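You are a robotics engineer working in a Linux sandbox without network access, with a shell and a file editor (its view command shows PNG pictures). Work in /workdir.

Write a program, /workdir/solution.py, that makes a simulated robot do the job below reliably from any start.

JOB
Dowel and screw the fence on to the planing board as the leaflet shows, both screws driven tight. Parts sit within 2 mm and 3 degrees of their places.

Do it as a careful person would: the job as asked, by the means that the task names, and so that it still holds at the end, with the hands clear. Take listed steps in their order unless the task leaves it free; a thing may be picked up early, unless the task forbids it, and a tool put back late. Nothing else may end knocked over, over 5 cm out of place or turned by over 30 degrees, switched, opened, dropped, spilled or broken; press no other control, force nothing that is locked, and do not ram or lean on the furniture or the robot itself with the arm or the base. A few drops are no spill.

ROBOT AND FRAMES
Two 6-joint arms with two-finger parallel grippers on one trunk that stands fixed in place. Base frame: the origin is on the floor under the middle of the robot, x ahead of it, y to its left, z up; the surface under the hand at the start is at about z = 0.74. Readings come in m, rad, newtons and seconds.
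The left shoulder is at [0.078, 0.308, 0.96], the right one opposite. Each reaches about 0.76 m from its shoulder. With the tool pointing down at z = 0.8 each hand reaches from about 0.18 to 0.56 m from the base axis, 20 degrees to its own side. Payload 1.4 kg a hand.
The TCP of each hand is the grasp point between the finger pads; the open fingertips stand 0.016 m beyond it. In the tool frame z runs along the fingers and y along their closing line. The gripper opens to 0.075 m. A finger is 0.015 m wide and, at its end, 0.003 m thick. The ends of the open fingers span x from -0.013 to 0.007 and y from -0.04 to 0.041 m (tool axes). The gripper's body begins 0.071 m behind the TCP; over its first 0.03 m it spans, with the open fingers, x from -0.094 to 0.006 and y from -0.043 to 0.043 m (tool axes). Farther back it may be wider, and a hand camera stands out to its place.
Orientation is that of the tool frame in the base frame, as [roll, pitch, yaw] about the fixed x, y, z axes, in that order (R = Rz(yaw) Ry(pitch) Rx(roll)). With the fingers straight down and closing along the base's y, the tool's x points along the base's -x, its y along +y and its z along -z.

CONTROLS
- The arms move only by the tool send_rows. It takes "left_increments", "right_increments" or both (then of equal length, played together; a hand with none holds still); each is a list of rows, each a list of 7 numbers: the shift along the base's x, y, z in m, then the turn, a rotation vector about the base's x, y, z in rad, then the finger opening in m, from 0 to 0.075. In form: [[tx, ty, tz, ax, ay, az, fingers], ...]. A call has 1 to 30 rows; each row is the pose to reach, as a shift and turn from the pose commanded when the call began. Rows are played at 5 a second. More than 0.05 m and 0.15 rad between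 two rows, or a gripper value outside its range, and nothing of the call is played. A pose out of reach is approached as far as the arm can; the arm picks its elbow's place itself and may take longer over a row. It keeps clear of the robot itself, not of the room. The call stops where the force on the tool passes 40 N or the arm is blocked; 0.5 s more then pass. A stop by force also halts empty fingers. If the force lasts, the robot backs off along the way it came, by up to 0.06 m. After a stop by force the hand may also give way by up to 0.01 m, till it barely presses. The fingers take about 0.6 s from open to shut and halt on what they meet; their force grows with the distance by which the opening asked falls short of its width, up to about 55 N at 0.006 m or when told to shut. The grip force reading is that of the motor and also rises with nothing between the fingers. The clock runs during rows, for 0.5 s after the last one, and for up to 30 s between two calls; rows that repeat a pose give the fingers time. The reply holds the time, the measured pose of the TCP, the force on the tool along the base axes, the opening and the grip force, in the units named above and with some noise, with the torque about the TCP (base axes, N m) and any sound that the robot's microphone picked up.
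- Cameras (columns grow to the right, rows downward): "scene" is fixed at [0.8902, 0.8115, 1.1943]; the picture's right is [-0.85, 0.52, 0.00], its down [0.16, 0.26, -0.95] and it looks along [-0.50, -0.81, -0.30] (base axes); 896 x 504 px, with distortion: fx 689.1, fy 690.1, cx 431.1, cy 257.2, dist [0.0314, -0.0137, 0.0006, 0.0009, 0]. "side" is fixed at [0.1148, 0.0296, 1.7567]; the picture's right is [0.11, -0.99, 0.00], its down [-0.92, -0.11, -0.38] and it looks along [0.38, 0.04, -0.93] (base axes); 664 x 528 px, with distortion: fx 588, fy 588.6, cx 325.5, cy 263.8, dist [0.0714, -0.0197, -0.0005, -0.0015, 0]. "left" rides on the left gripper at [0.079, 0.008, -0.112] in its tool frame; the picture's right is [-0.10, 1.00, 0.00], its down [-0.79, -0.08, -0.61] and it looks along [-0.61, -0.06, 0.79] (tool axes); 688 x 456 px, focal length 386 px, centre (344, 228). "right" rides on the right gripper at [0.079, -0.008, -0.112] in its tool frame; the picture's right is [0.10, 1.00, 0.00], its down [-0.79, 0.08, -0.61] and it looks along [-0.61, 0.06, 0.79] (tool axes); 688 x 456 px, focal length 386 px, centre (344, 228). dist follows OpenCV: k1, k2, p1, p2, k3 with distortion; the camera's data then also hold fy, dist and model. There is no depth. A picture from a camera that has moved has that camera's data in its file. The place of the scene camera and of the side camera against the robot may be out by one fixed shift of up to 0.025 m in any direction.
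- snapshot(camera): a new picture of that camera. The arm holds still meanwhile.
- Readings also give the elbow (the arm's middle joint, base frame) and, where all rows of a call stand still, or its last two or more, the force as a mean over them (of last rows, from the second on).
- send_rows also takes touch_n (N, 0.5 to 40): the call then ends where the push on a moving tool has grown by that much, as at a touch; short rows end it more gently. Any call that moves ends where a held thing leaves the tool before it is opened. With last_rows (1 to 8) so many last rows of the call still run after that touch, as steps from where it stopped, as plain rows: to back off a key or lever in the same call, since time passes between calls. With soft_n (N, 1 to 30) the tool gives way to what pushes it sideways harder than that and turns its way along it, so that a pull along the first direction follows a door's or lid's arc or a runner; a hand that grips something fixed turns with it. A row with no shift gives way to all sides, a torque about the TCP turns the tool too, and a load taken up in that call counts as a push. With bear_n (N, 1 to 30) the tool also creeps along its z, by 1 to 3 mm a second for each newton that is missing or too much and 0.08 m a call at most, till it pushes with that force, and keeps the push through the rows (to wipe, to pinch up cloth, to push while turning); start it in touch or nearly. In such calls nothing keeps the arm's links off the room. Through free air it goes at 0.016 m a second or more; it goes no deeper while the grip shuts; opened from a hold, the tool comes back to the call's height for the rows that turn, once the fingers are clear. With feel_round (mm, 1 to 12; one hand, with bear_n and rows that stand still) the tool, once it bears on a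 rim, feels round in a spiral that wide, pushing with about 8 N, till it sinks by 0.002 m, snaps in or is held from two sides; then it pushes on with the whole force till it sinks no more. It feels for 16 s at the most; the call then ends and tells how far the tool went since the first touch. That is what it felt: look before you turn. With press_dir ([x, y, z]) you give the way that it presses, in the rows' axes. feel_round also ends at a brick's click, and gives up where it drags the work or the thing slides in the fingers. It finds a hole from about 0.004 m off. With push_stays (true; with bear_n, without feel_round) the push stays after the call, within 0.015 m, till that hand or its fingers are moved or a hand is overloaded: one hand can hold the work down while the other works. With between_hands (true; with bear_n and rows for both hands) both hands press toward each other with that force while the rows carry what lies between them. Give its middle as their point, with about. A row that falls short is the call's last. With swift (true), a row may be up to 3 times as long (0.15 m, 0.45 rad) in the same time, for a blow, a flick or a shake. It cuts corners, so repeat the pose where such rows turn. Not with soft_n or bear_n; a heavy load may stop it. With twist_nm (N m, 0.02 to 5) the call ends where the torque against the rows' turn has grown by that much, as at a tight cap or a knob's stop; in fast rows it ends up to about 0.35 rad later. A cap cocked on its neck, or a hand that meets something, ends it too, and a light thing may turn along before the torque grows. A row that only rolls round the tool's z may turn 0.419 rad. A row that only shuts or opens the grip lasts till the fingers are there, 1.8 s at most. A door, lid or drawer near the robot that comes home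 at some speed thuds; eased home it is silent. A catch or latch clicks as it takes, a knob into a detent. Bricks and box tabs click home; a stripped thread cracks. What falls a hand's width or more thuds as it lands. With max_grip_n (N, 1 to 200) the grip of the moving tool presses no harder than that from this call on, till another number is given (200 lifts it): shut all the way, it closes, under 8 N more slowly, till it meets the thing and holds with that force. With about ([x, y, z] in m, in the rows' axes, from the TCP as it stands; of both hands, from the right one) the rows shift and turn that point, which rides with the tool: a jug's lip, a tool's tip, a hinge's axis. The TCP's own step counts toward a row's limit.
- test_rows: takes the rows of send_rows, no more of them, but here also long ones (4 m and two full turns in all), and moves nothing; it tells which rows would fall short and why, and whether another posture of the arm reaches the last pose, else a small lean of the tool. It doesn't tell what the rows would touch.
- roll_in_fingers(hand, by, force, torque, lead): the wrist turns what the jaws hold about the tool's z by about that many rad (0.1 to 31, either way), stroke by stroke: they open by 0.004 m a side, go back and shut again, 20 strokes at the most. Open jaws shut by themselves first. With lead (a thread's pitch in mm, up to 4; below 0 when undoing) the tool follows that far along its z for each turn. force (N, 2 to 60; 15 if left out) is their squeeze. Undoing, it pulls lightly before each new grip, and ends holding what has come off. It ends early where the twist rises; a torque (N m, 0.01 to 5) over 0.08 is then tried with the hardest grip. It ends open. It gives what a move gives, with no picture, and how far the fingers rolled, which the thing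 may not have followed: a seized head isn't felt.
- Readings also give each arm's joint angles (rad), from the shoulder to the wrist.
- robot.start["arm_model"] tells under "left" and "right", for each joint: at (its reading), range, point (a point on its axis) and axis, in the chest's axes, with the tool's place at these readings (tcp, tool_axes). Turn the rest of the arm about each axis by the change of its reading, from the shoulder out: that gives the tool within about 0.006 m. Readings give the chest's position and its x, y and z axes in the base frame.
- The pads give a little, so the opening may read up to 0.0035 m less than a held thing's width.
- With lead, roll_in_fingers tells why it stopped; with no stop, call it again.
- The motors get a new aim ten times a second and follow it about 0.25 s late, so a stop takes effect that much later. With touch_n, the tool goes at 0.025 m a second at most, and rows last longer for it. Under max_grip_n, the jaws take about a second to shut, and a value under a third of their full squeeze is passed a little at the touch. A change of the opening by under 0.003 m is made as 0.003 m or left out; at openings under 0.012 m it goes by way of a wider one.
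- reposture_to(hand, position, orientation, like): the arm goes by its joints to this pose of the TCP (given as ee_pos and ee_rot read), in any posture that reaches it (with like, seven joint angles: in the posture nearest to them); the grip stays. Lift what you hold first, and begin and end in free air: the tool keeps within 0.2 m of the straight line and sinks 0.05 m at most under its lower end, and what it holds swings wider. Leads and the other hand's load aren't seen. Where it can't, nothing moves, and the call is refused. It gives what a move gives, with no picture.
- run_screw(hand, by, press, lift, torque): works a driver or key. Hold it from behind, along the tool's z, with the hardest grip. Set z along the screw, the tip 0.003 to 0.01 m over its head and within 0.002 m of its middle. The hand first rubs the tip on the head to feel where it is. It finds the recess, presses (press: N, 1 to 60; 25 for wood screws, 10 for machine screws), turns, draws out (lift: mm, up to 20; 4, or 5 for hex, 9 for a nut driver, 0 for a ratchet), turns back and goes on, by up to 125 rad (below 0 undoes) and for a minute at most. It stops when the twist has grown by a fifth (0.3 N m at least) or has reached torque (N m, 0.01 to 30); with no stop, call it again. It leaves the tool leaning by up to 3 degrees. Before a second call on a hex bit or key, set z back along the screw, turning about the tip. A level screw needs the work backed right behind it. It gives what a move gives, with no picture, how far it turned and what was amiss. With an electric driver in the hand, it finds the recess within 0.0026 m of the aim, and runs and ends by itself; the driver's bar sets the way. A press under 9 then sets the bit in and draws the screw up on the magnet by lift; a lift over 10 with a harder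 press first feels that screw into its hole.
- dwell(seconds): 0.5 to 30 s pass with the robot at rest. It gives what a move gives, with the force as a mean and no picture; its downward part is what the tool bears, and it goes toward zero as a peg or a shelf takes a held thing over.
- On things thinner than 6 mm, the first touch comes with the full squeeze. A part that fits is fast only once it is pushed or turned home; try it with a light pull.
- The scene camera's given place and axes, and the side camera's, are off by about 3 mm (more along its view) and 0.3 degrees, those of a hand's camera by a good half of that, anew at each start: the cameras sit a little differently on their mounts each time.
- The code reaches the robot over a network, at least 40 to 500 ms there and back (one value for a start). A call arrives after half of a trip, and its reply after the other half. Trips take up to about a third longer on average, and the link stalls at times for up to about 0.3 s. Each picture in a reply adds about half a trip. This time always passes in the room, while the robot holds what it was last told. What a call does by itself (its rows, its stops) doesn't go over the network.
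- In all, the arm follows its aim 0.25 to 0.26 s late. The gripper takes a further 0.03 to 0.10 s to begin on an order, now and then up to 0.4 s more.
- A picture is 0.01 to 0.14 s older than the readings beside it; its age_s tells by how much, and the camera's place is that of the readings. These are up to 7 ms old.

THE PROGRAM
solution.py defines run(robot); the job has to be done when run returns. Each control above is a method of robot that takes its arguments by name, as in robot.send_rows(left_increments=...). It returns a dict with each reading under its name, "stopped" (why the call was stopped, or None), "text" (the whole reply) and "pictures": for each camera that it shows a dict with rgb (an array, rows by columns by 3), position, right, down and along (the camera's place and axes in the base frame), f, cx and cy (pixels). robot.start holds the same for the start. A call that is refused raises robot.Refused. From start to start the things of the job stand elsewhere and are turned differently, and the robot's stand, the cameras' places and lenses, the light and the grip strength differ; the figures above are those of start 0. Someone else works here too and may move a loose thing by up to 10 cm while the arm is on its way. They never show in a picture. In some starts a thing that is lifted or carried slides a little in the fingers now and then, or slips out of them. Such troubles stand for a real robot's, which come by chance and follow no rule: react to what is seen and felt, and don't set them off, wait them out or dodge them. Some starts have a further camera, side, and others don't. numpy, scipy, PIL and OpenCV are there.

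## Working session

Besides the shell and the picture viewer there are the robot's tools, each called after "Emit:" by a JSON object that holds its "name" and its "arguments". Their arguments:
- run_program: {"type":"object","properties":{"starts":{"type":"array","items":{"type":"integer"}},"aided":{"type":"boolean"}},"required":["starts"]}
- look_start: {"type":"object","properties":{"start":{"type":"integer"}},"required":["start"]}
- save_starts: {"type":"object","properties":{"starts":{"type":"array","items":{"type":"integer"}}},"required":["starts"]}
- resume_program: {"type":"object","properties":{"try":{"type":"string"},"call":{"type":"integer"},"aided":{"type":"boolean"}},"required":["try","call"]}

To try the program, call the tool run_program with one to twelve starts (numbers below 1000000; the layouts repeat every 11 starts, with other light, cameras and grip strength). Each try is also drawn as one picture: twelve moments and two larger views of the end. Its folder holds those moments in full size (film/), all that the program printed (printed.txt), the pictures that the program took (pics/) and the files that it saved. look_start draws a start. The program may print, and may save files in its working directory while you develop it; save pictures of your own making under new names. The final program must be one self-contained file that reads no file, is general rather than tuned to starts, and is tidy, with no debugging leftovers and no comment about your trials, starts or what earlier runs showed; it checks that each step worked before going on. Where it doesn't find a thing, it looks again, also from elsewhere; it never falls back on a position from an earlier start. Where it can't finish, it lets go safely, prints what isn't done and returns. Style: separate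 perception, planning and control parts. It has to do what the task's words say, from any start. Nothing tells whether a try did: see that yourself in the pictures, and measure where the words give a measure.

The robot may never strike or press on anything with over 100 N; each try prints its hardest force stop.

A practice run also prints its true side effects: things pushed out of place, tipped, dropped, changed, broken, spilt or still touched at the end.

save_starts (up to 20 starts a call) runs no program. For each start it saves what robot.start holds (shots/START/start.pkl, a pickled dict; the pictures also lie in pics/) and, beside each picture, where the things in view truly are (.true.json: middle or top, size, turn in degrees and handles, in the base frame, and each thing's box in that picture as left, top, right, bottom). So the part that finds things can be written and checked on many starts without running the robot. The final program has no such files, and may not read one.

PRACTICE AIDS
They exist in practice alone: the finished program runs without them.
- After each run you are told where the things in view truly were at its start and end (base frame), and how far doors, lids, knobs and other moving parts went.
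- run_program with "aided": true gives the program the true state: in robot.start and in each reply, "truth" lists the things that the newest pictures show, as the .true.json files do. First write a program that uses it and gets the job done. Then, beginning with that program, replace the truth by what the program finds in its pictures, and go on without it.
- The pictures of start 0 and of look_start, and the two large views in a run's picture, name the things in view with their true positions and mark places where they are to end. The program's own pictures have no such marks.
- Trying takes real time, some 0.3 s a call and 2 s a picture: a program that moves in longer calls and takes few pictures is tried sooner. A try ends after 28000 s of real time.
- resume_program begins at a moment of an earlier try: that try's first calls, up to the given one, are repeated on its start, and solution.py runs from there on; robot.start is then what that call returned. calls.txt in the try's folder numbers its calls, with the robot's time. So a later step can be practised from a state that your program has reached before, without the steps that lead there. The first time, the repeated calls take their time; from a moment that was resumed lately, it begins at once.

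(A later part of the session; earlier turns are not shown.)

```bash
cd /workdir && cat src/30_plan.py
```

```text
# =============================================================================
# Planning: room for the hands, routes, viewpoints and grips
# =============================================================================

@functools.lru_cache(maxsize=None)
def hand_points(opening):
    """Points on the hand's skin in the tool frame; all but the fingers' carry a margin."""
    points = []
    for z in (0.016, 0.012, 0.007, 0.0, -0.008, -0.016, -0.025, -0.034, -0.043, -0.052):
        thick, far = (np.interp(-z, -FINGER[:, 0], FINGER[:, k]) for k in (1, 2))
        points += [(x, sign * (opening / 2 + y), z)
                   for x in (FINGER_NEAR, (FINGER_NEAR + far) / 2, far) for y in (0, thick) for sign in (-1, 1)]
    wide = max(0.052, opening / 2 + 0.03)
    points += itertools.product(np.linspace(-0.096, 0.01, 5), np.linspace(-wide, wide, 7), (PALM, -0.104))
    ball = unit([way for way in itertools.product((-1, 0, 1), repeat=3) if any(way)])
    points += list(CAMERA + 0.019 * ball) + [(x, 0, -0.1) for x in (0.03, 0.05)]
    return np.array(points)


class Space:
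    """Tells how clear a hand and what it holds would be of the things on the bench, and of the other arm at its work."""

    ARMS_APART, ROBOT_FRONT, LIMB = 0.025, 0.135, 9

    def __init__(self, hand, heights, other=None):
        self.hand, self.calibration = hand, hand.calibration
        self.heights = heights
        self.wide = cv2.dilate(heights, cv2.getStructuringElement(cv2.MORPH_ELLIPSE, (37, 37)))
        self.others = np.zeros((1, 3)), np.zeros(1)
        if other:
            balls = [self._balls(other, raised(other.tool, height), other.asked, other.cargo) for height in (-0.04, 0, 0.03)]
            self.others = [np.concatenate(part) for part in zip(*balls)]

    @staticmethod
    def _above(heights, points):
        cells = np.clip(np.round(Plan.cells(points)).astype(int), 0, np.array(Plan.SHAPE) - 1)
        return float(np.min(points[:, 2] - TABLE - heights[cells[:, 0], cells[:, 1]]))

    def _balls(self, hand, tool, opening, cargo):
        """Centres and radii that cover an arm. The first few cover it from the elbow to the palm, with the wrist's motor."""
        _, joints, axes = hand.arm.chain(hand.arm.joints(self.calibration.nominal(hand.side, tool)))
        limb = np.r_[np.linspace(joints[2], joints[3], 5), joints[4] + np.outer((0, 0.035, 0.068), axes[4]), apply(tool, [(-0.044, 0, -0.125)])]
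        parts = np.r_[[(-0.044, 0, -0.075), (-0.012, 0, -0.03), (0, 0, 0.005), CAMERA], cargo[::4]]
        radii = np.r_[[0.05] * self.LIMB, 0.07, 0.03 + opening / 2, 0.015 + opening / 2, 0.025, np.full(len(cargo[::4]), 0.02)]
        return np.r_[limb, apply(tool, parts)], radii

    def clearance(self, tool, opening, cargo=np.zeros((0, 3))):
        centres, radii = self._balls(self.hand, tool, opening, cargo)
        apart = np.linalg.norm(centres[:, None] - self.others[0], axis=-1) - radii[:, None] - self.others[1]
        skin = apply(tool, np.r_[hand_points(round(opening, 3)), cargo])
        return min(self._above(self.heights, skin), self._above(self.wide, centres[:self.LIMB]) - 0.05,
                   apart.min() - self.ARMS_APART, skin[:, 0].min() - self.ROBOT_FRONT)

    def room(self, tool):
        return self.calibration.room(self.hand.side, tool)

    def allows(self, tool, opening, room=0.004, hover=HOVER):
        """Whether the hand can come straight down to a pose at which it touches something."""
        return (min(self.room(tool), self.room(raised(tool, hover))) > room
                and min(self.clearance(raised(tool, height), opening) for height in (0, hover)) > -0.0015)

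    def route(self, goal, opening):
        """A dense path to the goal, straight in the joints where that is clear and by detours where not; or None."""
        hand, arm = self.hand, self.hand.arm
        base = self.calibration.base(hand.side)
        opening = max(opening, hand.opening)

        def joints(tool):
            return np.clip(arm.joints(inverse(base) @ tool), arm.low + 0.04, arm.high - 0.04)

        ends = (hand.tool, goal)
        first, last = (arm.joints(inverse(base) @ tool) for tool in ends)
        spare = [self.clearance(tool, opening, hand.cargo) for tool in ends]
        random = np.random.default_rng(0)
        ways = [[first, last]]
        for lifts in itertools.product((0, 0.03, 0.07), repeat=2):
            inner = [joints(raised(tool, lift)) for tool, lift in zip(ends, lifts)]
            ways.append([first, *inner, last])
            for _ in range(25):
                via = np.clip((inner[0] + inner[1]) / 2 + random.normal(0, 0.35, 6), arm.low + 0.1, arm.high - 0.1)
                via[2] = max(via[2], 0.5)
                ways.append([first, inner[0], via, inner[1], last])
        weights = np.array([3, 3, 2, 1, 1, 0.5])
        ways.sort(key=lambda way: np.linalg.norm(np.diff(way, axis=0) * weights, axis=1).sum())
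        for way in ways:
            path = [base @ arm.forward(q) for a, b in zip(way, way[1:])
                    for q in np.linspace(a, b, 2 + int(norm((b - a) * weights) / 0.1))[1:]]
            if all(self.clearance(tool, opening, hand.cargo) > self._needed(tool, ends, spare) for tool in path):
                return path[:-1] + [goal]
        return None

    @staticmethod
    def _needed(tool, ends, spare):
        """The clearance wanted on the way; near its ends, no more than they have."""
        return min(0.022, *(own - 0.002 + 0.25 * max(0, gap(tool, end)[0] - 0.01) for end, own in zip(ends, spare)))

    def bearing(self, point):
        """The direction from the arm's base to a point."""
        way = point - self.hand.arm.base
        return np.arctan2(way[1], way[0])

    def turn(self, tool):
        """How far to the left of the arm's own direction the fingers point."""
        return wrap(np.arctan2(tool[1, 2], tool[0, 2]) - self.bearing(tool[:3, 3]))

    def viewpoint(self, eye, points, distance, yaw, tilt, spots=((0, -0.33), (-0.5, -0.1), (0.5, -0.1), (-0.55, 0.2), (0.55, 0.2))):
        """A pose from which the camera sees the points, with about that yaw and tilt; or None. Eye is a view of its own."""
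        middle, options = np.mean(points, 0), []
        for turn, lean, spot, farther in itertools.product(np.arange(-120, 121, 15) * DEG, np.arange(-35, 56, 10) * DEG,
                                                           spots, (1, 1.2, 1.5, 0.85)):
            rotation = aim(self.bearing(middle) + turn, lean)
            sight = eye.mount[:3, 3] + distance * farther * eye.mount[:3, :3] @ unit((*spot, 1))
            cost = abs(wrap(self.bearing(middle) + turn - yaw)) + 2 * abs(lean - tilt) + 1.5 * abs(farther - 1)
            options.append((cost, pose(rotation, middle - rotation @ sight)))
        best = (np.inf, None)
        for cost, tool in sorted(options, key=lambda option: option[0]):
            if cost >= best[0]:
                break
            if self.room(tool) > 0.008 and self.clearance(tool, 0) > 0.02:
                hidden = 1 - eye.shows(eye.project_held(apply(inverse(tool), points)), border=15).mean()
                best = min(best, (cost + 4 * hidden, tool), key=lambda option: option[0])
        return best[1]

    def outlooks(self, eye, points, target):
        """Poses from which the camera sees the points from the side."""
        found = []
        for turn, lean, spot, distance in itertools.product(np.arange(-90, 91, 15) * DEG, np.arange(15, 56, 10) * DEG,
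                                                            ((-0.45, -0.25), (0.45, -0.25)), (0.17, 0.2, 0.24, 0.28, 0.33, 0.39, 0.46)):
            rotation = aim(self.bearing(target) + turn, lean)
            ray = eye.mount[:3, :3] @ unit((*spot, 1))
            tool = pose(rotation, target - rotation @ (eye.mount[:3, 3] + distance * ray))
            if self.room(tool) > 0.008 and self.clearance(tool, 0) > 0.025:
                ray = rotation @ ray
                hidden = 1 - eye.shows(eye.project_held(apply(inverse(tool), points)), border=10).mean()
                found.append(Outlook(tool, np.arctan2(ray[1], ray[0]), distance * (1 + 3 * hidden + 2 * abs(ray[2] + 0.6))))
        return found


Outlook = collections.namedtuple("Outlook", "tool way error")


def best_outlook(outlooks, partners):
    """The outlook that fixes a point best together with one of the partners."""
    (_, ways, errors), (_, other_ways, other_errors) = zip(*outlooks), zip(*partners)
    doubt = np.hypot.outer(errors, other_errors) / (np.abs(np.sin(np.subtract.outer(ways, other_ways))) + 1e-6)
    return outlooks[np.argmin(doubt.min(1) - 0.01 * np.array(errors))]


def pinch(rotation, point):
    """The tool's pose with its lowest fingertip corner at a point."""
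    return pose(rotation, point - rotation @ lowest_corner(rotation))


def lowest_corner(rotation):
    return min((np.array([x, 0, 0.0168]) for x in (FINGER_NEAR, -0.002)), key=lambda corner: (rotation @ corner)[2])


class Grip:
    """A way to take a thing: the hand, the tool's pose, how wide it opens, and the opening's range when it holds."""

    def __init__(self, space, tool, opening, holding, cost=0.0, grounded=True, squeeze=HARDEST_GRIP):
        self.space, self.hand, self.tool, self.squeeze = space, space.hand, tool, squeeze
        self.opening, self.holding, self.cost, self.grounded = opening, holding, cost, grounded

    def follow(self, before, after):
        """Moves the grip along with its thing."""
        self.tool = after @ inverse(before) @ self.tool
        if gap(before, after)[0] > 0.015 or self.space.room(self.tool) < -0.004:
            raise Trouble("a thing is no longer where it was")

    def feasible(self):
        return self.space.allows(self.tool, self.opening, 0.002)

    def rated(self):
        """Its cost, which rises toward the edge of the workspace."""
        return self.cost + 0.03 / (0.004 + max(0.0, self.space.room(self.tool)))


def ranked(grips):
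    return (grip for grip in sorted(grips, key=Grip.rated) if grip.feasible())


def dowel_grips(spaces, dowel):
    """Grips that carry a dowel as it lies: by its ends, or across it. A skewed grip swings it round as the fingers shut.

    They squeeze gently, so that a dowel that is badly caught doesn't shoot away.
    """
    ways = [(turn, 0, 0, 0, 0.046, (0.026, 0.033), 1.5) for turn in (90, -90)]
    for turn, skew, side, offset in itertools.product((0, 180), range(-50, 51, 10), (0, -12, 12, -20, 20, -27, 27), (0, 0.007)):
        if abs(skew) <= (30 if side or offset else 50):
            cost = abs(skew) / 12 + (side / 10) ** 2 + 100 * offset
            ways.append((turn, skew, side, offset, 0.024 + 0.024 * abs(np.sin(skew * DEG)), (0.004, 0.016), cost))
    grips = []
    for space, tilt, (turn, skew, side, offset, opening, holding, cost) in itertools.product(spaces, (-25, 0, 15, 30, 40, 45, 48, 51, 53), ways):
        rotation = aim(yaw_of(dowel) + (turn + skew) * DEG, tilt * DEG, side * DEG)
        ground = apply(dowel @ pose(rot_z(turn * DEG)), (-offset, 0, abs(rotation[2, 1]) * opening / 2 - DOWEL_RADIUS))
        grips.append(Grip(space, pinch(rotation, ground), opening, holding, cost + abs(tilt - 25) / 25, squeeze=14))
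    return ranked(grips)


def upright_grips(space, dowel):
    """Grips that hold a dowel by its rear half, so that the camera sees it end on and the wrist can set it upright."""
    ground = dowel[:3, 3] - UP * DOWEL_RADIUS
    return ranked(Grip(space, pinch(aim(yaw_of(dowel) + half, tilt * DEG), ground), 0.024, (0.004, 0.0095), abs(tilt - 58))
                  for half in (0, np.pi) for tilt in (58, 56))


def centred(held):
    """A long thing's pose in the tool frame once the fingers have squared it up."""
    axis = int(abs(held[1, 1]) < abs(held[1, 0]))
    across = held[:3, 1 - axis]
    return pose(turn_between(across, np.array([0, np.sign(across[1]), 0])) @ held[:3, :3], held[:3, 3] * (1, 0, 1))


def dowel_places(bed):
    """Places on the bed from which a dowel can be taken with the camera hanging over the bed's near edge."""
    return [bed @ flat_pose(-0.005, y, turn * DEG, BED_SIZE[2] + DOWEL_RADIUS)
            for turn in (0, 15, -15, 30, -30) for y in (0.03, 0.06, 0.0, 0.09)]


def roomiest(space, tools, opening, hover):
    """Of the poses that are allowed, the one farthest inside the workspace."""
    rooms = [min(space.room(tool), space.room(raised(tool, hover))) for tool in tools]
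    for index in np.argsort(rooms)[::-1]:
        if space.allows(raised(tools[index], 0.003), opening, 0.004, hover):
            return tools[index]
    raise Trouble(f"the {space.hand.side} hand can't get there")


def upright_over(space, held, mouth):
    """The tool's pose with the held dowel upright and its end on a point."""
    standing = [pose(rot_z(yaw) @ rot_y(np.pi / 2), mouth + UP * DOWEL_LENGTH / 2) for yaw in np.arange(0, 360, 5) * DEG]
    return roomiest(space, [frame @ inverse(held) for frame in standing], 0.026, 0.025)


def fingertips_on(space, point, proud):
    """The tool's pose with the shut fingers' end on a point. They lean a little, so that the push goes through the wrist."""
    leans = itertools.product((0, 20, -20, 45, -45, 65, -65, 90), range(0, 45, 5))
    for turn, tilt in sorted(leans, key=lambda lean: abs(lean[0]) / 45 + abs(lean[1] - 16) / 5):
        rotation = aim(space.bearing(point) + turn * DEG, tilt * DEG)
        tool = pose(rotation, point - rotation @ FINGER_END)
        if space.allows(raised(tool, proud), 0, 0.015, 0.02):
            return tool
    raise Trouble(f"the {space.hand.side} hand can't get there")


def fingertips_beside(space, goal, bed):
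    """The tool's pose, turned as at the goal, with the shut fingers' end on the nearest free spot of the bed's top."""
    spots = apply(bed, patch(BED_STEP + 0.017, 0.08, -0.065, 0.0, BED_SIZE[2], 14))
    for shift in sorted(spots - apply(goal, FINGER_END), key=norm):
        if space.allows(shifted(goal, shift + UP * 0.003), 0.012, 0.01, 0.025):
            return shifted(goal, shift)
    raise Trouble(f"the {space.hand.side} hand can't get there")


def swings_clear(space, fence, pivot, angle):
    """Whether the fence has room to swing about a point."""
    taken = (space.heights > fence[2, 3] - TABLE + 0.013) & ~Plan.footprint(fence, FENCE_SIZE + 0.01)
    return not any(taken[Plan.footprint(turn_about(pivot, rot_z(turn)) @ fence, FENCE_SIZE)].any()
                   for turn in np.linspace(0, angle, 4)[1:])


def fence_grips(spaces, fence):
    """Grips across the fence that will do to carry it. A skewed one swings it round as the fingers shut, so it needs room."""
    level, grips = fence[2, 2] > 0.999, []
    for half, offset, skew in itertools.product((0, np.pi), (0, 0.02, 0.035, 0.05, -0.02, -0.035), (0, -12, 12, -22, 22, -30, 30)):
        frame = fence @ pose(rot_z(half)) @ pose(place=(-offset, 0, 0))
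        if skew and not (level and swings_clear(spaces[0], fence, frame[:3, 3], skew * DEG)):
            continue
        for space, tilt, height, opening in itertools.product(spaces, (-20, 0, 10, 20, 30, 38, 44, 48, 52, 56), (0, 0.007),
                                                              (0.075,) if skew else (0.058, 0.05)):
            tool = frame @ pinch(aim(skew * DEG, tilt * DEG), np.array([0.008 * bool(skew), 0, height]))
            cost = 40 * abs(offset) + abs(tilt - 20) / 20 + abs(skew) / 10 + 100 * height + 0.6 * (opening < 0.055)
            if space.room(tool) > 0:
                grips.append(Grip(space, tool, opening, (0.035, 0.046), cost, grounded=level and not height))
    return ranked(grips)


def seating_grips(space, fence, seat):
    """Grips across the fence's middle, clear of its foot, with which the hand can also set it on its seat."""
    grips = []
    for half, tilt in itertools.product((0, np.pi), (0, 10, 20, 30)):
        tool = fence @ pinch(aim(half, tilt * DEG), UP * 0.005)
        if any(space.room(seat @ pose(rot_z(turn)) @ inverse(fence) @ raised(tool, 0.02)) > 0.012 for turn in (0, np.pi)):
            grips.append(Grip(space, tool, 0.058, (0.035, 0.043), abs(tilt - 10) / 20, grounded=False))
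    return ranked(grips)


def awkwardness(spaces, fence):
    """How far the fence is from pointing at one of the arms, in rad."""
    return min(abs(wrap(yaw_of(fence) - space.bearing(fence[:3, 3]), np.pi)) for space in spaces)


Nudge = collections.namedtuple("Nudge", "hand path outcome")


def fence_nudges(spaces, fence):
    """Pushes with the shut fingers against one end of the fence. It swings about a point beyond its middle, or about
    its other end where something is in the way there."""
    for end, side, swing in itertools.product((1, -1), (1, -1), (14, 26, 38)):
        angle = -end * side * swing * DEG
        pivots = apply(fence, np.outer((0.026, 0.05, 0.07), (-end, 0, 0)))
        pivot = next((pivot for pivot in pivots if swings_clear(spaces[0], fence, pivot, angle)), None)
        if pivot is not None and fence[2, 2] > 0.999:
            turns = [turn_about(pivot, rot_z(turn)) for turn in np.linspace(0, angle, 6)]
            yield from itertools.islice(pushes(spaces, fence, np.array([end * 0.06, side * FENCE_SIZE[1] / 2, 0.01]), turns), 1)


def pushes(spaces, fence, spot, motions, margin=0.005):
    """The ways to push a spot on the fence's side along with these motions, the plainest first."""
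    point, outward = apply(fence, spot), np.sign(spot[1]) * fence[:3, 1]
    leans = itertools.product((0, -15, 15, -30, 30), (25, 35, 42, 48, 52, 55), (0, -15, 15, -28, 28))
    for (turn, tilt, side), space in itertools.product(sorted(leans, key=lambda lean: np.abs(lean).sum()), spaces):
        rotation = aim(space.bearing(point) + turn * DEG, tilt * DEG, side * DEG)
        starts = (pinch(rotation, point + back * outward) for back in np.arange(margin, 0.035, 0.002))
        start = next((tool for tool in starts if space.room(tool) < 0
                      or outside_box(fence, FENCE_SIZE, apply(tool, hand_points(0))) > margin), None)
        if start is not None:
            contact = apply(start, lowest_corner(rotation)) - margin * outward
            path = [start] + [pinch(rotation, apply(motion, contact)) for motion in motions]
            if all(space.allows(tool, 0, 0.006) for tool in path):
                yield Nudge(space.hand, path, motions[-1] @ fence)


def fence_places(bed):
    return [bed @ flat_pose(0.025, y, turn * DEG, BED_SIZE[2])
            for turn in (0, 15, -15, 30, -30, 45, -45, 60, -60) for y in (0.04, 0.07)]


def both_ways(places):
    return [place @ pose(rot_z(turn)) for place in places for turn in (0, np.pi)]


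def staging(grips, thing, places, onward):
    """The first grip that can put a thing at one of the places, from which there is a way onward; and that place."""
    places = both_ways([place for place in places if onward(place)])
    for grip in grips:
        for place in places:
            if grip.space.allows(place @ inverse(centred(inverse(grip.tool) @ thing)), grip.opening, 0.012):
                return grip, place
    return None, None


def driver_grip(space, driver):
    """A grip on the driver's body from the side, since the wrist can't reach over it."""
    tool = pose(aim(yaw_of(driver), 62 * DEG), apply(driver, UP * DRIVER_GRIP))
    return Grip(space, tool, 0.075, (0.034, 0.047), grounded=False)


def bit_over(space, held, point, turn):
    """The tool's pose with the held driver upright and its bit on a point, the fingers turned from the arm by about that much."""
    tools = [pose(rot_z(yaw), point) @ inverse(held) for yaw in np.arange(0, 360, 5) * DEG]
    for tool in sorted(tools, key=lambda tool: abs(space.turn(tool) - turn)):
        if space.allows(tool, 0.042, 0.01, 0.05):
            return tool
    raise Trouble("the driver can't be brought there")


def upright(tool, held, point):
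    """The pose nearest to the tool's that has the held driver upright and its bit on a point."""
    rotation = turn_between(tool[:3, :3] @ held[:3, 2], UP) @ tool[:3, :3]
    return pose(rotation, point - rotation @ held[:3, 3])
```

```bash
cd /workdir && cat src/40_hand.py src/45_crew.py
```

```text
# =============================================================================
# Control: one arm
# =============================================================================

class Link:
    """The robot's calls, with the latest readings kept."""

    def __init__(self, robot):
        self.robot = robot
        self.readings = dict(robot.start)
        self.clicks = 0

    def call(self, name, **arguments):
        try:
            reply = getattr(self.robot, name)(**arguments)
        except self.robot.Refused as refusal:
            raise Trouble(f"the robot refused a call: {refusal}") from refusal
        self.readings.update(reply)
        self.clicks += "click" in reply.get("heard", "")
        if "heard" in reply: note("heard", reply["heard"])
        return reply


class Hand:
    """Moves one tool. Goals are true poses in the base frame; the calibration turns them into readings."""

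    STIFFNESS = np.array([80.0, 80.0, 80.0, 10.0, 10.0, 10.0])
    FRICTION = np.array([0.15, 0.36, 0.3, 0.3, 0.22, 0.25]) * DEG
    TRIM = np.array([0.02, 0.03, 0.03, 0.05, 0.05, 0.05])
    LEAD = np.array([0.088, 15.6 * DEG])  # With its command farther ahead than this, the arm counts as blocked.

    def __init__(self, link, side, kinematics, calibration):
        self.link, self.side, self.arm, self.calibration = link, side, kinematics, calibration
        self.command, self.adrift = self.read, False
        self.joints = self.arm.joints(self.read)
        self.asked = min(self.opening, 0.075)
        self.slack, self.trim = np.zeros(6), np.zeros(6)
        self.weight, self.push = [], []
        self.held, self.cargo = None, np.zeros((0, 3))

    def _reading(self, name):
        return self.link.readings[f"{self.side}_{name}"]

    @property
    def read(self):
        return pose(Rotation.from_euler("xyz", self._reading("ee_rot")).as_matrix(), self._reading("ee_pos"))

    @property
    def opening(self):
        return self._reading("grip_width")

    @property
    def posture(self):
        return Posture(self.side, self.joints, self.slack, self.weight + self.push)

    @property
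    def tool(self):
        return self.calibration.true(self.posture)

    def look(self):
        picture = self.link.call("snapshot", camera=self.side)["pictures"][self.side]
        self._track([])
        return View(picture, self.read, self.posture, self.opening, self.calibration)

    def _track(self, passed):
        """Follows each joint through its play: the link trails the motor."""
        for joints in [self.arm.joints(tool) for tool in passed + [self.read]]:
            self.slack = np.clip(self.slack - (joints - self.joints), -Calibration.PLAY, Calibration.PLAY)
            self.joints = joints

    def play(self, commands, opening=None, **options):
        """Sends commanded poses as rows. If they are cut short, the command is taken from the readings."""
        if opening is not None:
            self.asked = opening
        while commands:
            rows = [[*difference(command, self.command), self.asked] for command in commands[:30]]
            count = next((k for k, row in enumerate(rows) if norm(row[3:6]) > 2.4), len(rows))
            reply = self.link.call("send_rows", **{f"{self.side}_increments": np.array(rows[:count]).tolist()}, **options)
            if reply["stopped"] or "out of reach" in reply["text"]:
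                self._track([])
                self.command, self.push, self.trim, self.adrift = self.read, [], np.zeros(6), True
                if "left the tool" in reply["text"]:
                    self.unload()
                raise Trouble(f"the {self.side} arm's move was cut short ({reply['stopped'] or 'out of reach'})")
            self._track([] if self.push else commands[:count][:-3])
            self.command, commands = commands[count - 1], commands[count:]

    def _command_for(self, goal, sense=np.zeros(6)):
        """The command that holds the tool at the goal. The joints are springs; those that turn in some sense trail by their friction."""
        loads = self.weight + self.push
        slack = self.slack - sense * Calibration.PLAY - np.abs(sense) * self.slack
        q = self.calibration.joints(self.side, goal, slack, loads)
        q = q + self.trim + sense * self.FRICTION - self.arm.load_torques(q, loads) / self.STIFFNESS
        q[2] = max(q[2], self.arm.straight)
        return self.arm.forward(np.clip(q, self.arm.low + 0.01, self.arm.high - 0.01))

    @staticmethod
    def _paced(path, step, turn):
        """Rows along a dense path, easing in and out."""
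        cost = np.r_[0, np.cumsum([max(d / step, a / turn) + 1e-9 for d, a in map(gap, path, path[1:])])]
        count = int(np.ceil(cost[-1] + min(2.0, cost[-1])))
        speed = np.minimum(1, np.minimum(np.arange(count) + 0.7, np.arange(count)[::-1] + 0.3) / 2)
        marks = np.interp(np.cumsum(speed) / speed.sum() * cost[-1], cost, np.arange(len(path)))
        pieces = np.minimum(marks.astype(int), len(path) - 2)
        return [blend(path[k], path[k + 1], mark - k) for k, mark in zip(pieces, marks)]

    def follow(self, goals, opening=None, step=0.035, turn=0.125):
        """Runs through a dense path of true poses."""
        self.trim = np.zeros(6)
        self.play(self._paced([self.command] + [self._command_for(goal) for goal in goals], step, turn), opening)

    def _lacking(self, goal):
        return self.calibration.joints(self.side, goal, self.slack, self.weight) - self.joints

    def line(self, goal, opening=None, step=0.015):
        """Straight to the goal, through free air."""
        sense = np.clip(self._lacking(goal) / (0.08 * DEG), -1, 1)
        path = [self.command, self._command_for(self.tool, sense), self._command_for(goal, sense)]
        self.play(self._paced(path, step, 0.08), opening)

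    def miss(self, goal, points):
        """How far points of the tool are from where the goal has them; height counts less."""
        return np.linalg.norm((apply(goal, points) - apply(self.tool, points)) * (1, 1, 0.4), axis=-1).max()

    def settle(self, goal, within, points=((0, 0, 0),), tries=8):
        """Goes to the goal and corrects until the readings put these points of the tool there."""
        for _ in range(tries):
            if self.miss(goal, points) < within and gap(self.tool, goal)[1] < 0.4 * DEG + 4 * within:
                return
            self.line(goal)
            self.trim = np.clip(self.trim + 0.35 * self._lacking(goal), -self.TRIM, self.TRIM)

    def height(self, goal, point):
        """How high a point of the tool is over where the goal has it."""
        return apply(self.tool, point)[2] - apply(goal, point)[2]

    def press(self, goal, point, forces, hold=0):
        """Pushes a point of the tool, which is in touch, down with rising force, keeping it over the goal. Gives its height."""
        for force in forces:
            height = self.height(goal, point)
            for share in np.arange(1, 0, -0.04):
                self.push = [(UP * force * share, point)]
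                command = self._command_for(raised(goal, height - 0.001))
                if np.all(gap(command, self.read) < self.LEAD):
                    break
            rows = self._paced([self.command, command], 0.015, 0.08)
            self.play(rows + rows[-1:] * hold)
        return self.height(goal, point)

    def touch(self, goal, point, above, within, force):
        """Comes down on a point of the tool from that far above the goal and bears on it lightly. Gives its height."""
        self.settle(raised(goal, above + 0.006), 0.004, [point])
        self.settle(raised(goal, above), within, [point])
        self.line(raised(goal, -0.003), step=0.005)
        return self.press(goal, point, [force])

    def feel(self, goal, point, highest, within):
        """The height over the goal of what lies under a point of the tool, which is known to be no higher than that."""
        self.settle(raised(goal, highest + 0.004), within, [point])
        self.line(raised(goal, highest - 0.004), step=0.005)
        for _ in range(3):
            height = self.height(goal, point)
            self.line(raised(goal, height - 0.004), step=0.005)
            if self.height(goal, point) > height - 0.0012:
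                break
        return self.press(goal, point, [3])

    def sink(self, goal, point, depth):
        """Lets a point down to that depth under the goal in small steps. It gives up as soon as the point lags or strays."""
        sense = np.clip(self._lacking(raised(goal, -0.012)) / (0.3 * DEG), -1, 1)
        for level in np.arange(self.height(goal, point), -depth - 0.004, -0.0013)[1:]:
            self.play([self._command_for(raised(goal, level), sense)])
            error = apply(self.tool, point) - apply(goal, point)
            if error[2] < -depth:
                return True
            if error[2] > level + 0.0024 or norm(error[:2]) > 0.0018 - 0.5 * min(0, error[2] + 0.003):
                break
        note("sink", mm(level), mm(error))
        return False

    def shove(self, goal, point, force):
        """A short, firm push of a point that bears at the goal, so that it has no time to wander. Tells whether it ran through."""
        light, bearing, self.push = self.command, self.push, [(UP * force, point)]
        firm, self.push = self._command_for(goal), bearing
        count = int(np.ceil(max(np.divide(gap(light, firm), (0.14, 0.42)))))
        ramp = [blend(light, firm, k / count) for k in range(count + 1)]
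        try:
            self.play(ramp[1:] + ramp[::-1], swift=True)
        except Trouble:
            return False
        return True

    def ease(self):
        """Takes the push off, staying where the tool is."""
        if self.push:
            tool, self.push = self.tool, []
            self.play(self._paced([self.command, self._command_for(tool)], 0.02, 0.08))

    def lift(self, height, opening=None, step=0.015):
        """Straight up from where the tool is. After a stop, the readings in free air tell anew what is commanded."""
        self.ease()
        before = self.joints
        self.line(raised(self.tool, height + 0.018 * self.adrift), opening, step)
        if self.adrift:
            sense = np.clip((self.joints - before) / (0.3 * DEG), -1, 1)
            self.command, self.adrift = self._command_for(self.tool, sense), False

    def unload(self):
        self.held, self.cargo, self.weight = None, np.zeros((0, 3)), []

    def grip(self, opening, squeeze=HARDEST_GRIP):
        self.play([self.command] * (4 if squeeze == HARDEST_GRIP else 8), opening, max_grip_n=squeeze)
        return self.opening


# =============================================================================
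# Control: both arms at the bench
# =============================================================================

class Crew:
    """Moves that keep clear of things; looking for things, taking them and putting them down."""

    BENCH = {"right": ((0.33, 0.62, -0.32, 0.10), (0.58, 0.80, -0.25, 0.12)),
             "left": ((0.33, 0.60, -0.05, 0.30), (0.55, 0.82, -0.10, 0.30))}

    def __init__(self, robot):
        self.link = Link(robot)
        arms = {side: Kinematics(robot.start["arm_model"][side], robot.start["chest position"]) for side in ("left", "right")}
        self.calibration = Calibration(arms)
        self.left, self.right = (Hand(self.link, side, arms[side], self.calibration) for side in arms)
        self.scene = Scene(self.calibration)
        self.eyes = {}

    def other(self, hand):
        return self.right if hand is self.left else self.left

    def space(self, hand, without=None):
        return Space(hand, self.scene.heights(without), self.other(hand))

    def spaces(self, without=None):
        """The room that each hand has while the other is parked."""
        heights = self.scene.heights(without)
        return [Space(hand, heights) for hand in (self.right, self.left)]

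    def move(self, hand, goal, opening=None, without=None):
        """Takes a hand to a pose, once the other one is out of its way."""
        self.park(self.other(hand))
        self._travel(hand, goal, opening, without)

    def _travel(self, hand, goal, opening=None, without=None):
        path = self.space(hand, without).route(goal, hand.asked if opening is None else opening)
        if path is None:
            raise Trouble(f"the {hand.side} arm has no clear way")
        hand.follow(path, opening)

    def park(self, hand):
        """Takes a hand aside. The driver, the one load with a weight, stays upright."""
        x, y, _ = hand.arm.base
        tilt, ahead, height = (62 * DEG, 0.34, 0.29) if hand.weight else (8 * DEG, 0.24, 0.25)
        goal = pose(aim(0, tilt), (x + ahead, y + 0.08 * np.sign(y), TABLE + height))
        if gap(hand.tool, goal)[0] > 0.04:
            self._travel(hand, goal)

    def look_at(self, hand, points, distance, turn=0.0, tilt=0.0):
        """A view of the points, with about that turn from the arm's own direction; None if the arm can't get one."""
        self.park(self.other(hand))
        space = self.space(hand)
        goal = space.viewpoint(self.eyes[hand.side], points, distance, space.bearing(np.mean(points, 0)) + turn, tilt)
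        path = None if goal is None else space.route(goal, 0)
        if path is None:
            return None
        hand.follow(path, 0)
        return hand.look()

    def find_parts(self):
        if not self.calibration.fingertips and self.scene[FENCE] is None:
            self._first_survey()
        self.scene.need(BLOCK)

    def _first_survey(self):
        """Finds the bed, calibrates both arms on it, and takes stock of the bench."""
        scene, views = self.scene, []

        def look(hand, points, distance, turn=0, tilt=0):
            view = self.look_at(hand, points, distance, turn * DEG, tilt * DEG)
            if view:
                scene.calibrate(view)
                views.append(view)

        for hand in (self.left, self.right):
            hand.grip(0)
            self.eyes[hand.side] = hand.look()
        near, far = (patch(*area) for area in self.BENCH["right"])
        for hand, turn in ((self.right, 0), (self.right, 40), (self.right, -40), (self.left, 0)):
            if scene[BED] is None:
                look(hand, near, 0.4, turn, -10)
        if scene[BED] is None:
            raise Trouble("the bed is not to be seen")
        look(self.right, patch(0.48, 0.68, -0.48, -0.2, TABLE + 0.07), 0.33, 20, 10)
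        scene.take_stock(views, [BLOCK])
        look(self.right, far, 0.4, 0, 15)
        for hand, distance, wanted, angles in ((self.right, 0.25, 5, ((90, -30), (0, 30), (-90, -25), (45, 0), (-45, 0), (0, -20))),
                                               (self.left, 0.32, 2, ((10, -5), (-20, 35), (-30, 10), (30, 15), (0, 20)))):
            for index, (turn, tilt) in enumerate(angles):
                if index < len(angles) - 3 or self.calibration.count(hand.side) < wanted:
                    look(hand, scene.bed_points(), distance, turn, tilt)
        near, far = (patch(*area) for area in self.BENCH["left"])
        for points, distance, turn, tilt in ((near, 0.33, -60, -20), (near, 0.33, 30, -15), (far, 0.4, 0, 15), (far, 0.4, -50, 5)):
            look(self.left, points, distance, turn, tilt)
        for side in self.eyes:
            own = [view for view in views if view.side == side]
            pixel = find_fingertips(own) if len(own) > 2 else None
            if pixel is not None:
                self.calibration.add_fingertips(own[0], pixel)
        scene.frames[BED.name] = flat_pose(*self.calibration.marks[-1])
        scene.take_stock(views, [FENCE, STAND, BLOCK])

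    def survey(self, boxes, attempt, hands=None):
        """Looks the bench over again, each time from another side, and closer at what might be a missing box."""
        hands, turn = hands or (self.left, self.right), (0, 35, -35, 65, -65)[attempt % 5] * DEG
        views = [self.look_at(hand, patch(*area), 0.36, turn, 0) for hand in hands for area in self.BENCH[hand.side][::-1]]
        views = [view for view in views if view]
        for box in self.scene.take_stock(views, [BED, *boxes]):
            likely = [frame for frame in box.guesses(views) if any(box.recognised(view, frame) for view in views)]
            for frame in [frame for frame in likely if 0.3 < frame[0, 3] < 0.82][:2]:
                hand = min(hands, key=lambda hand: norm(frame[:3, 3] - hand.arm.base))
                view = self.look_at(hand, corners(frame, box.size), 0.3, turn, -10 * DEG)
                fit = view and box.search([view])
                if fit:
                    self.scene.place(box, fit.world)
                    break

    def sight(self, hand, box, distance=0.28, tilt=-10 * DEG):
        """Looks at a box from above, if need be from several sides; gives the view and the box's fit."""
        for turn, farther in ((0, 1), (50 * DEG, 1.3), (-50 * DEG, 1.3)):
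            view = self.look_at(hand, corners(self.scene[box], box.size), distance * farther, turn, tilt)
            fit = view and (box.spot(view, self.scene[box]) or box.search([view]))
            if fit:
                self.scene.place(box, fit.world)
                return view, fit
        raise Trouble(f"the {box.name} is not to be seen")

    def measure_twice(self, points, target, measure):
        """What a measure gives in two views of the left camera, whose lines of sight to the target lie well apart."""
        space, used, results = self.space(self.left), [], []
        outlooks = space.outlooks(self.eyes["left"], points, target)
        for _ in range(7):
            if not outlooks:
                break
            outlook = best_outlook(outlooks, used or outlooks)
            outlooks = [other for other in outlooks if gap(other.tool, outlook.tool)[0] > 0.05]
            path = space.route(outlook.tool, 0)
            if path is not None:
                self.left.follow(path, 0)
                result = measure(self.left.look())
                note("outlook", dg(outlook.way, 0), round(outlook.error, 2), result is not None)
                if result is not None:
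                    used.append(outlook)
                    results.append(result)
            if len(results) == 2:
                return results
        raise Trouble("the left camera doesn't find the work")

    def hover(self, grip, without):
        """Brings the open hand over a grip and gives its view from there."""
        self.move(grip.hand, raised(grip.tool, HOVER), grip.opening, without)
        return grip.hand.look()

    def take(self, grip, thing, skin):
        """Comes down from the hover, shuts on a thing and lifts it. Gives the thing's pose in the tool frame."""
        hand, corner = grip.hand, lowest_corner(grip.tool[:3, :3])
        if grip.grounded:
            height = hand.touch(grip.tool, corner, 0.006, 0.0012, 1.5 + 10 * abs(grip.tool[2, 1]))
        else:
            hand.settle(raised(grip.tool, 0.014), 0.003, [corner])
            hand.settle(grip.tool, 0.001, [corner])
            height = 0.0
        width = hand.grip(0, grip.squeeze) if height < 0.006 else 0
        held = centred(inverse(hand.tool) @ raised(thing, height))
        note("take", hand.side, "height", mm(height), "width", mm(width))
        if not grip.holding[0] < width < grip.holding[1]:
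            hand.grip(grip.opening)
            hand.lift(HOVER)
            raise Trouble("the grip missed")
        hand.cargo, hand.held = apply(held, skin), held
        hand.lift(HOVER)

    def put(self, hand, place, opening):
        """Sets the held thing down at a place and lets go of it."""
        tool = place @ inverse(hand.held)
        self.move(hand, raised(tool, HOVER))
        height = hand.touch(tool, hand.held[:3, 3], 0.006, 0.003, 1.5)
        note("put", mm(height))
        self.release(hand, opening)

    def nudge(self, nudge, without):
        hand, start = nudge.hand, nudge.path[0]
        self.move(hand, raised(start, HOVER), 0, without)
        hand.settle(raised(start, 0.018), 0.002, [FINGER_END])
        hand.settle(start, 0.002, [FINGER_END], tries=3)
        for tool in nudge.path[2:]:
            hand.line(tool, step=0.008)
        hand.line(shifted(nudge.path[-1], start[:3, 3] - nudge.path[1][:3, 3]))
        hand.lift(HOVER)

    def datum(self, hand, goal):
        """How high the fingertips find the bed's top to be, felt beside a goal above it."""
        beside = fingertips_beside(Space(hand, self.scene.heights()), goal, self.scene[BED])
        self.move(hand, raised(beside, 0.025), 0)
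        height = hand.feel(beside, FINGER_END, 0.003, 0.002)
        note("datum", mm(height))
        hand.lift(goal[2, 3] - beside[2, 3] + 0.02)
        return height

    def free(self, places):
        """After a mishap: takes both hands off the work, and sets what they still hold down at one of the places."""
        for hand in (self.right, self.left):
            if hand.held is not None and hand.opening < 0.002:
                hand.unload()
            if hand.adrift or self.space(hand).clearance(hand.tool, hand.opening, hand.cargo) < 0.015:
                hand.lift(HOVER)
            if hand.held is not None:
                self.park(self.other(hand))
                space = self.space(hand)
                opening = min(0.075, hand.opening + 0.018)
                fitting = (place for place in both_ways(places) if space.allows(place @ inverse(hand.held), opening))
                self.put(hand, next(fitting, flattened(hand.tool @ hand.held, places[0][2, 3])), opening)

    def withdraw(self):
        """Sets down what is still held, and takes both hands clear of the work."""
        if self.scene[BED] is not None and not self.right.weight:
            self.free(fence_places(self.scene[BED]) if self.scene[FENCE] is None else dowel_places(self.scene[BED]))
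        for hand in (self.left, self.right):
            self.park(hand)

    @staticmethod
    def release(hand, opening):
        hand.unload()
        hand.play([hand.command] * 2, min(opening, hand.opening + 0.006))
        hand.grip(opening)
        hand.lift(HOVER)
```

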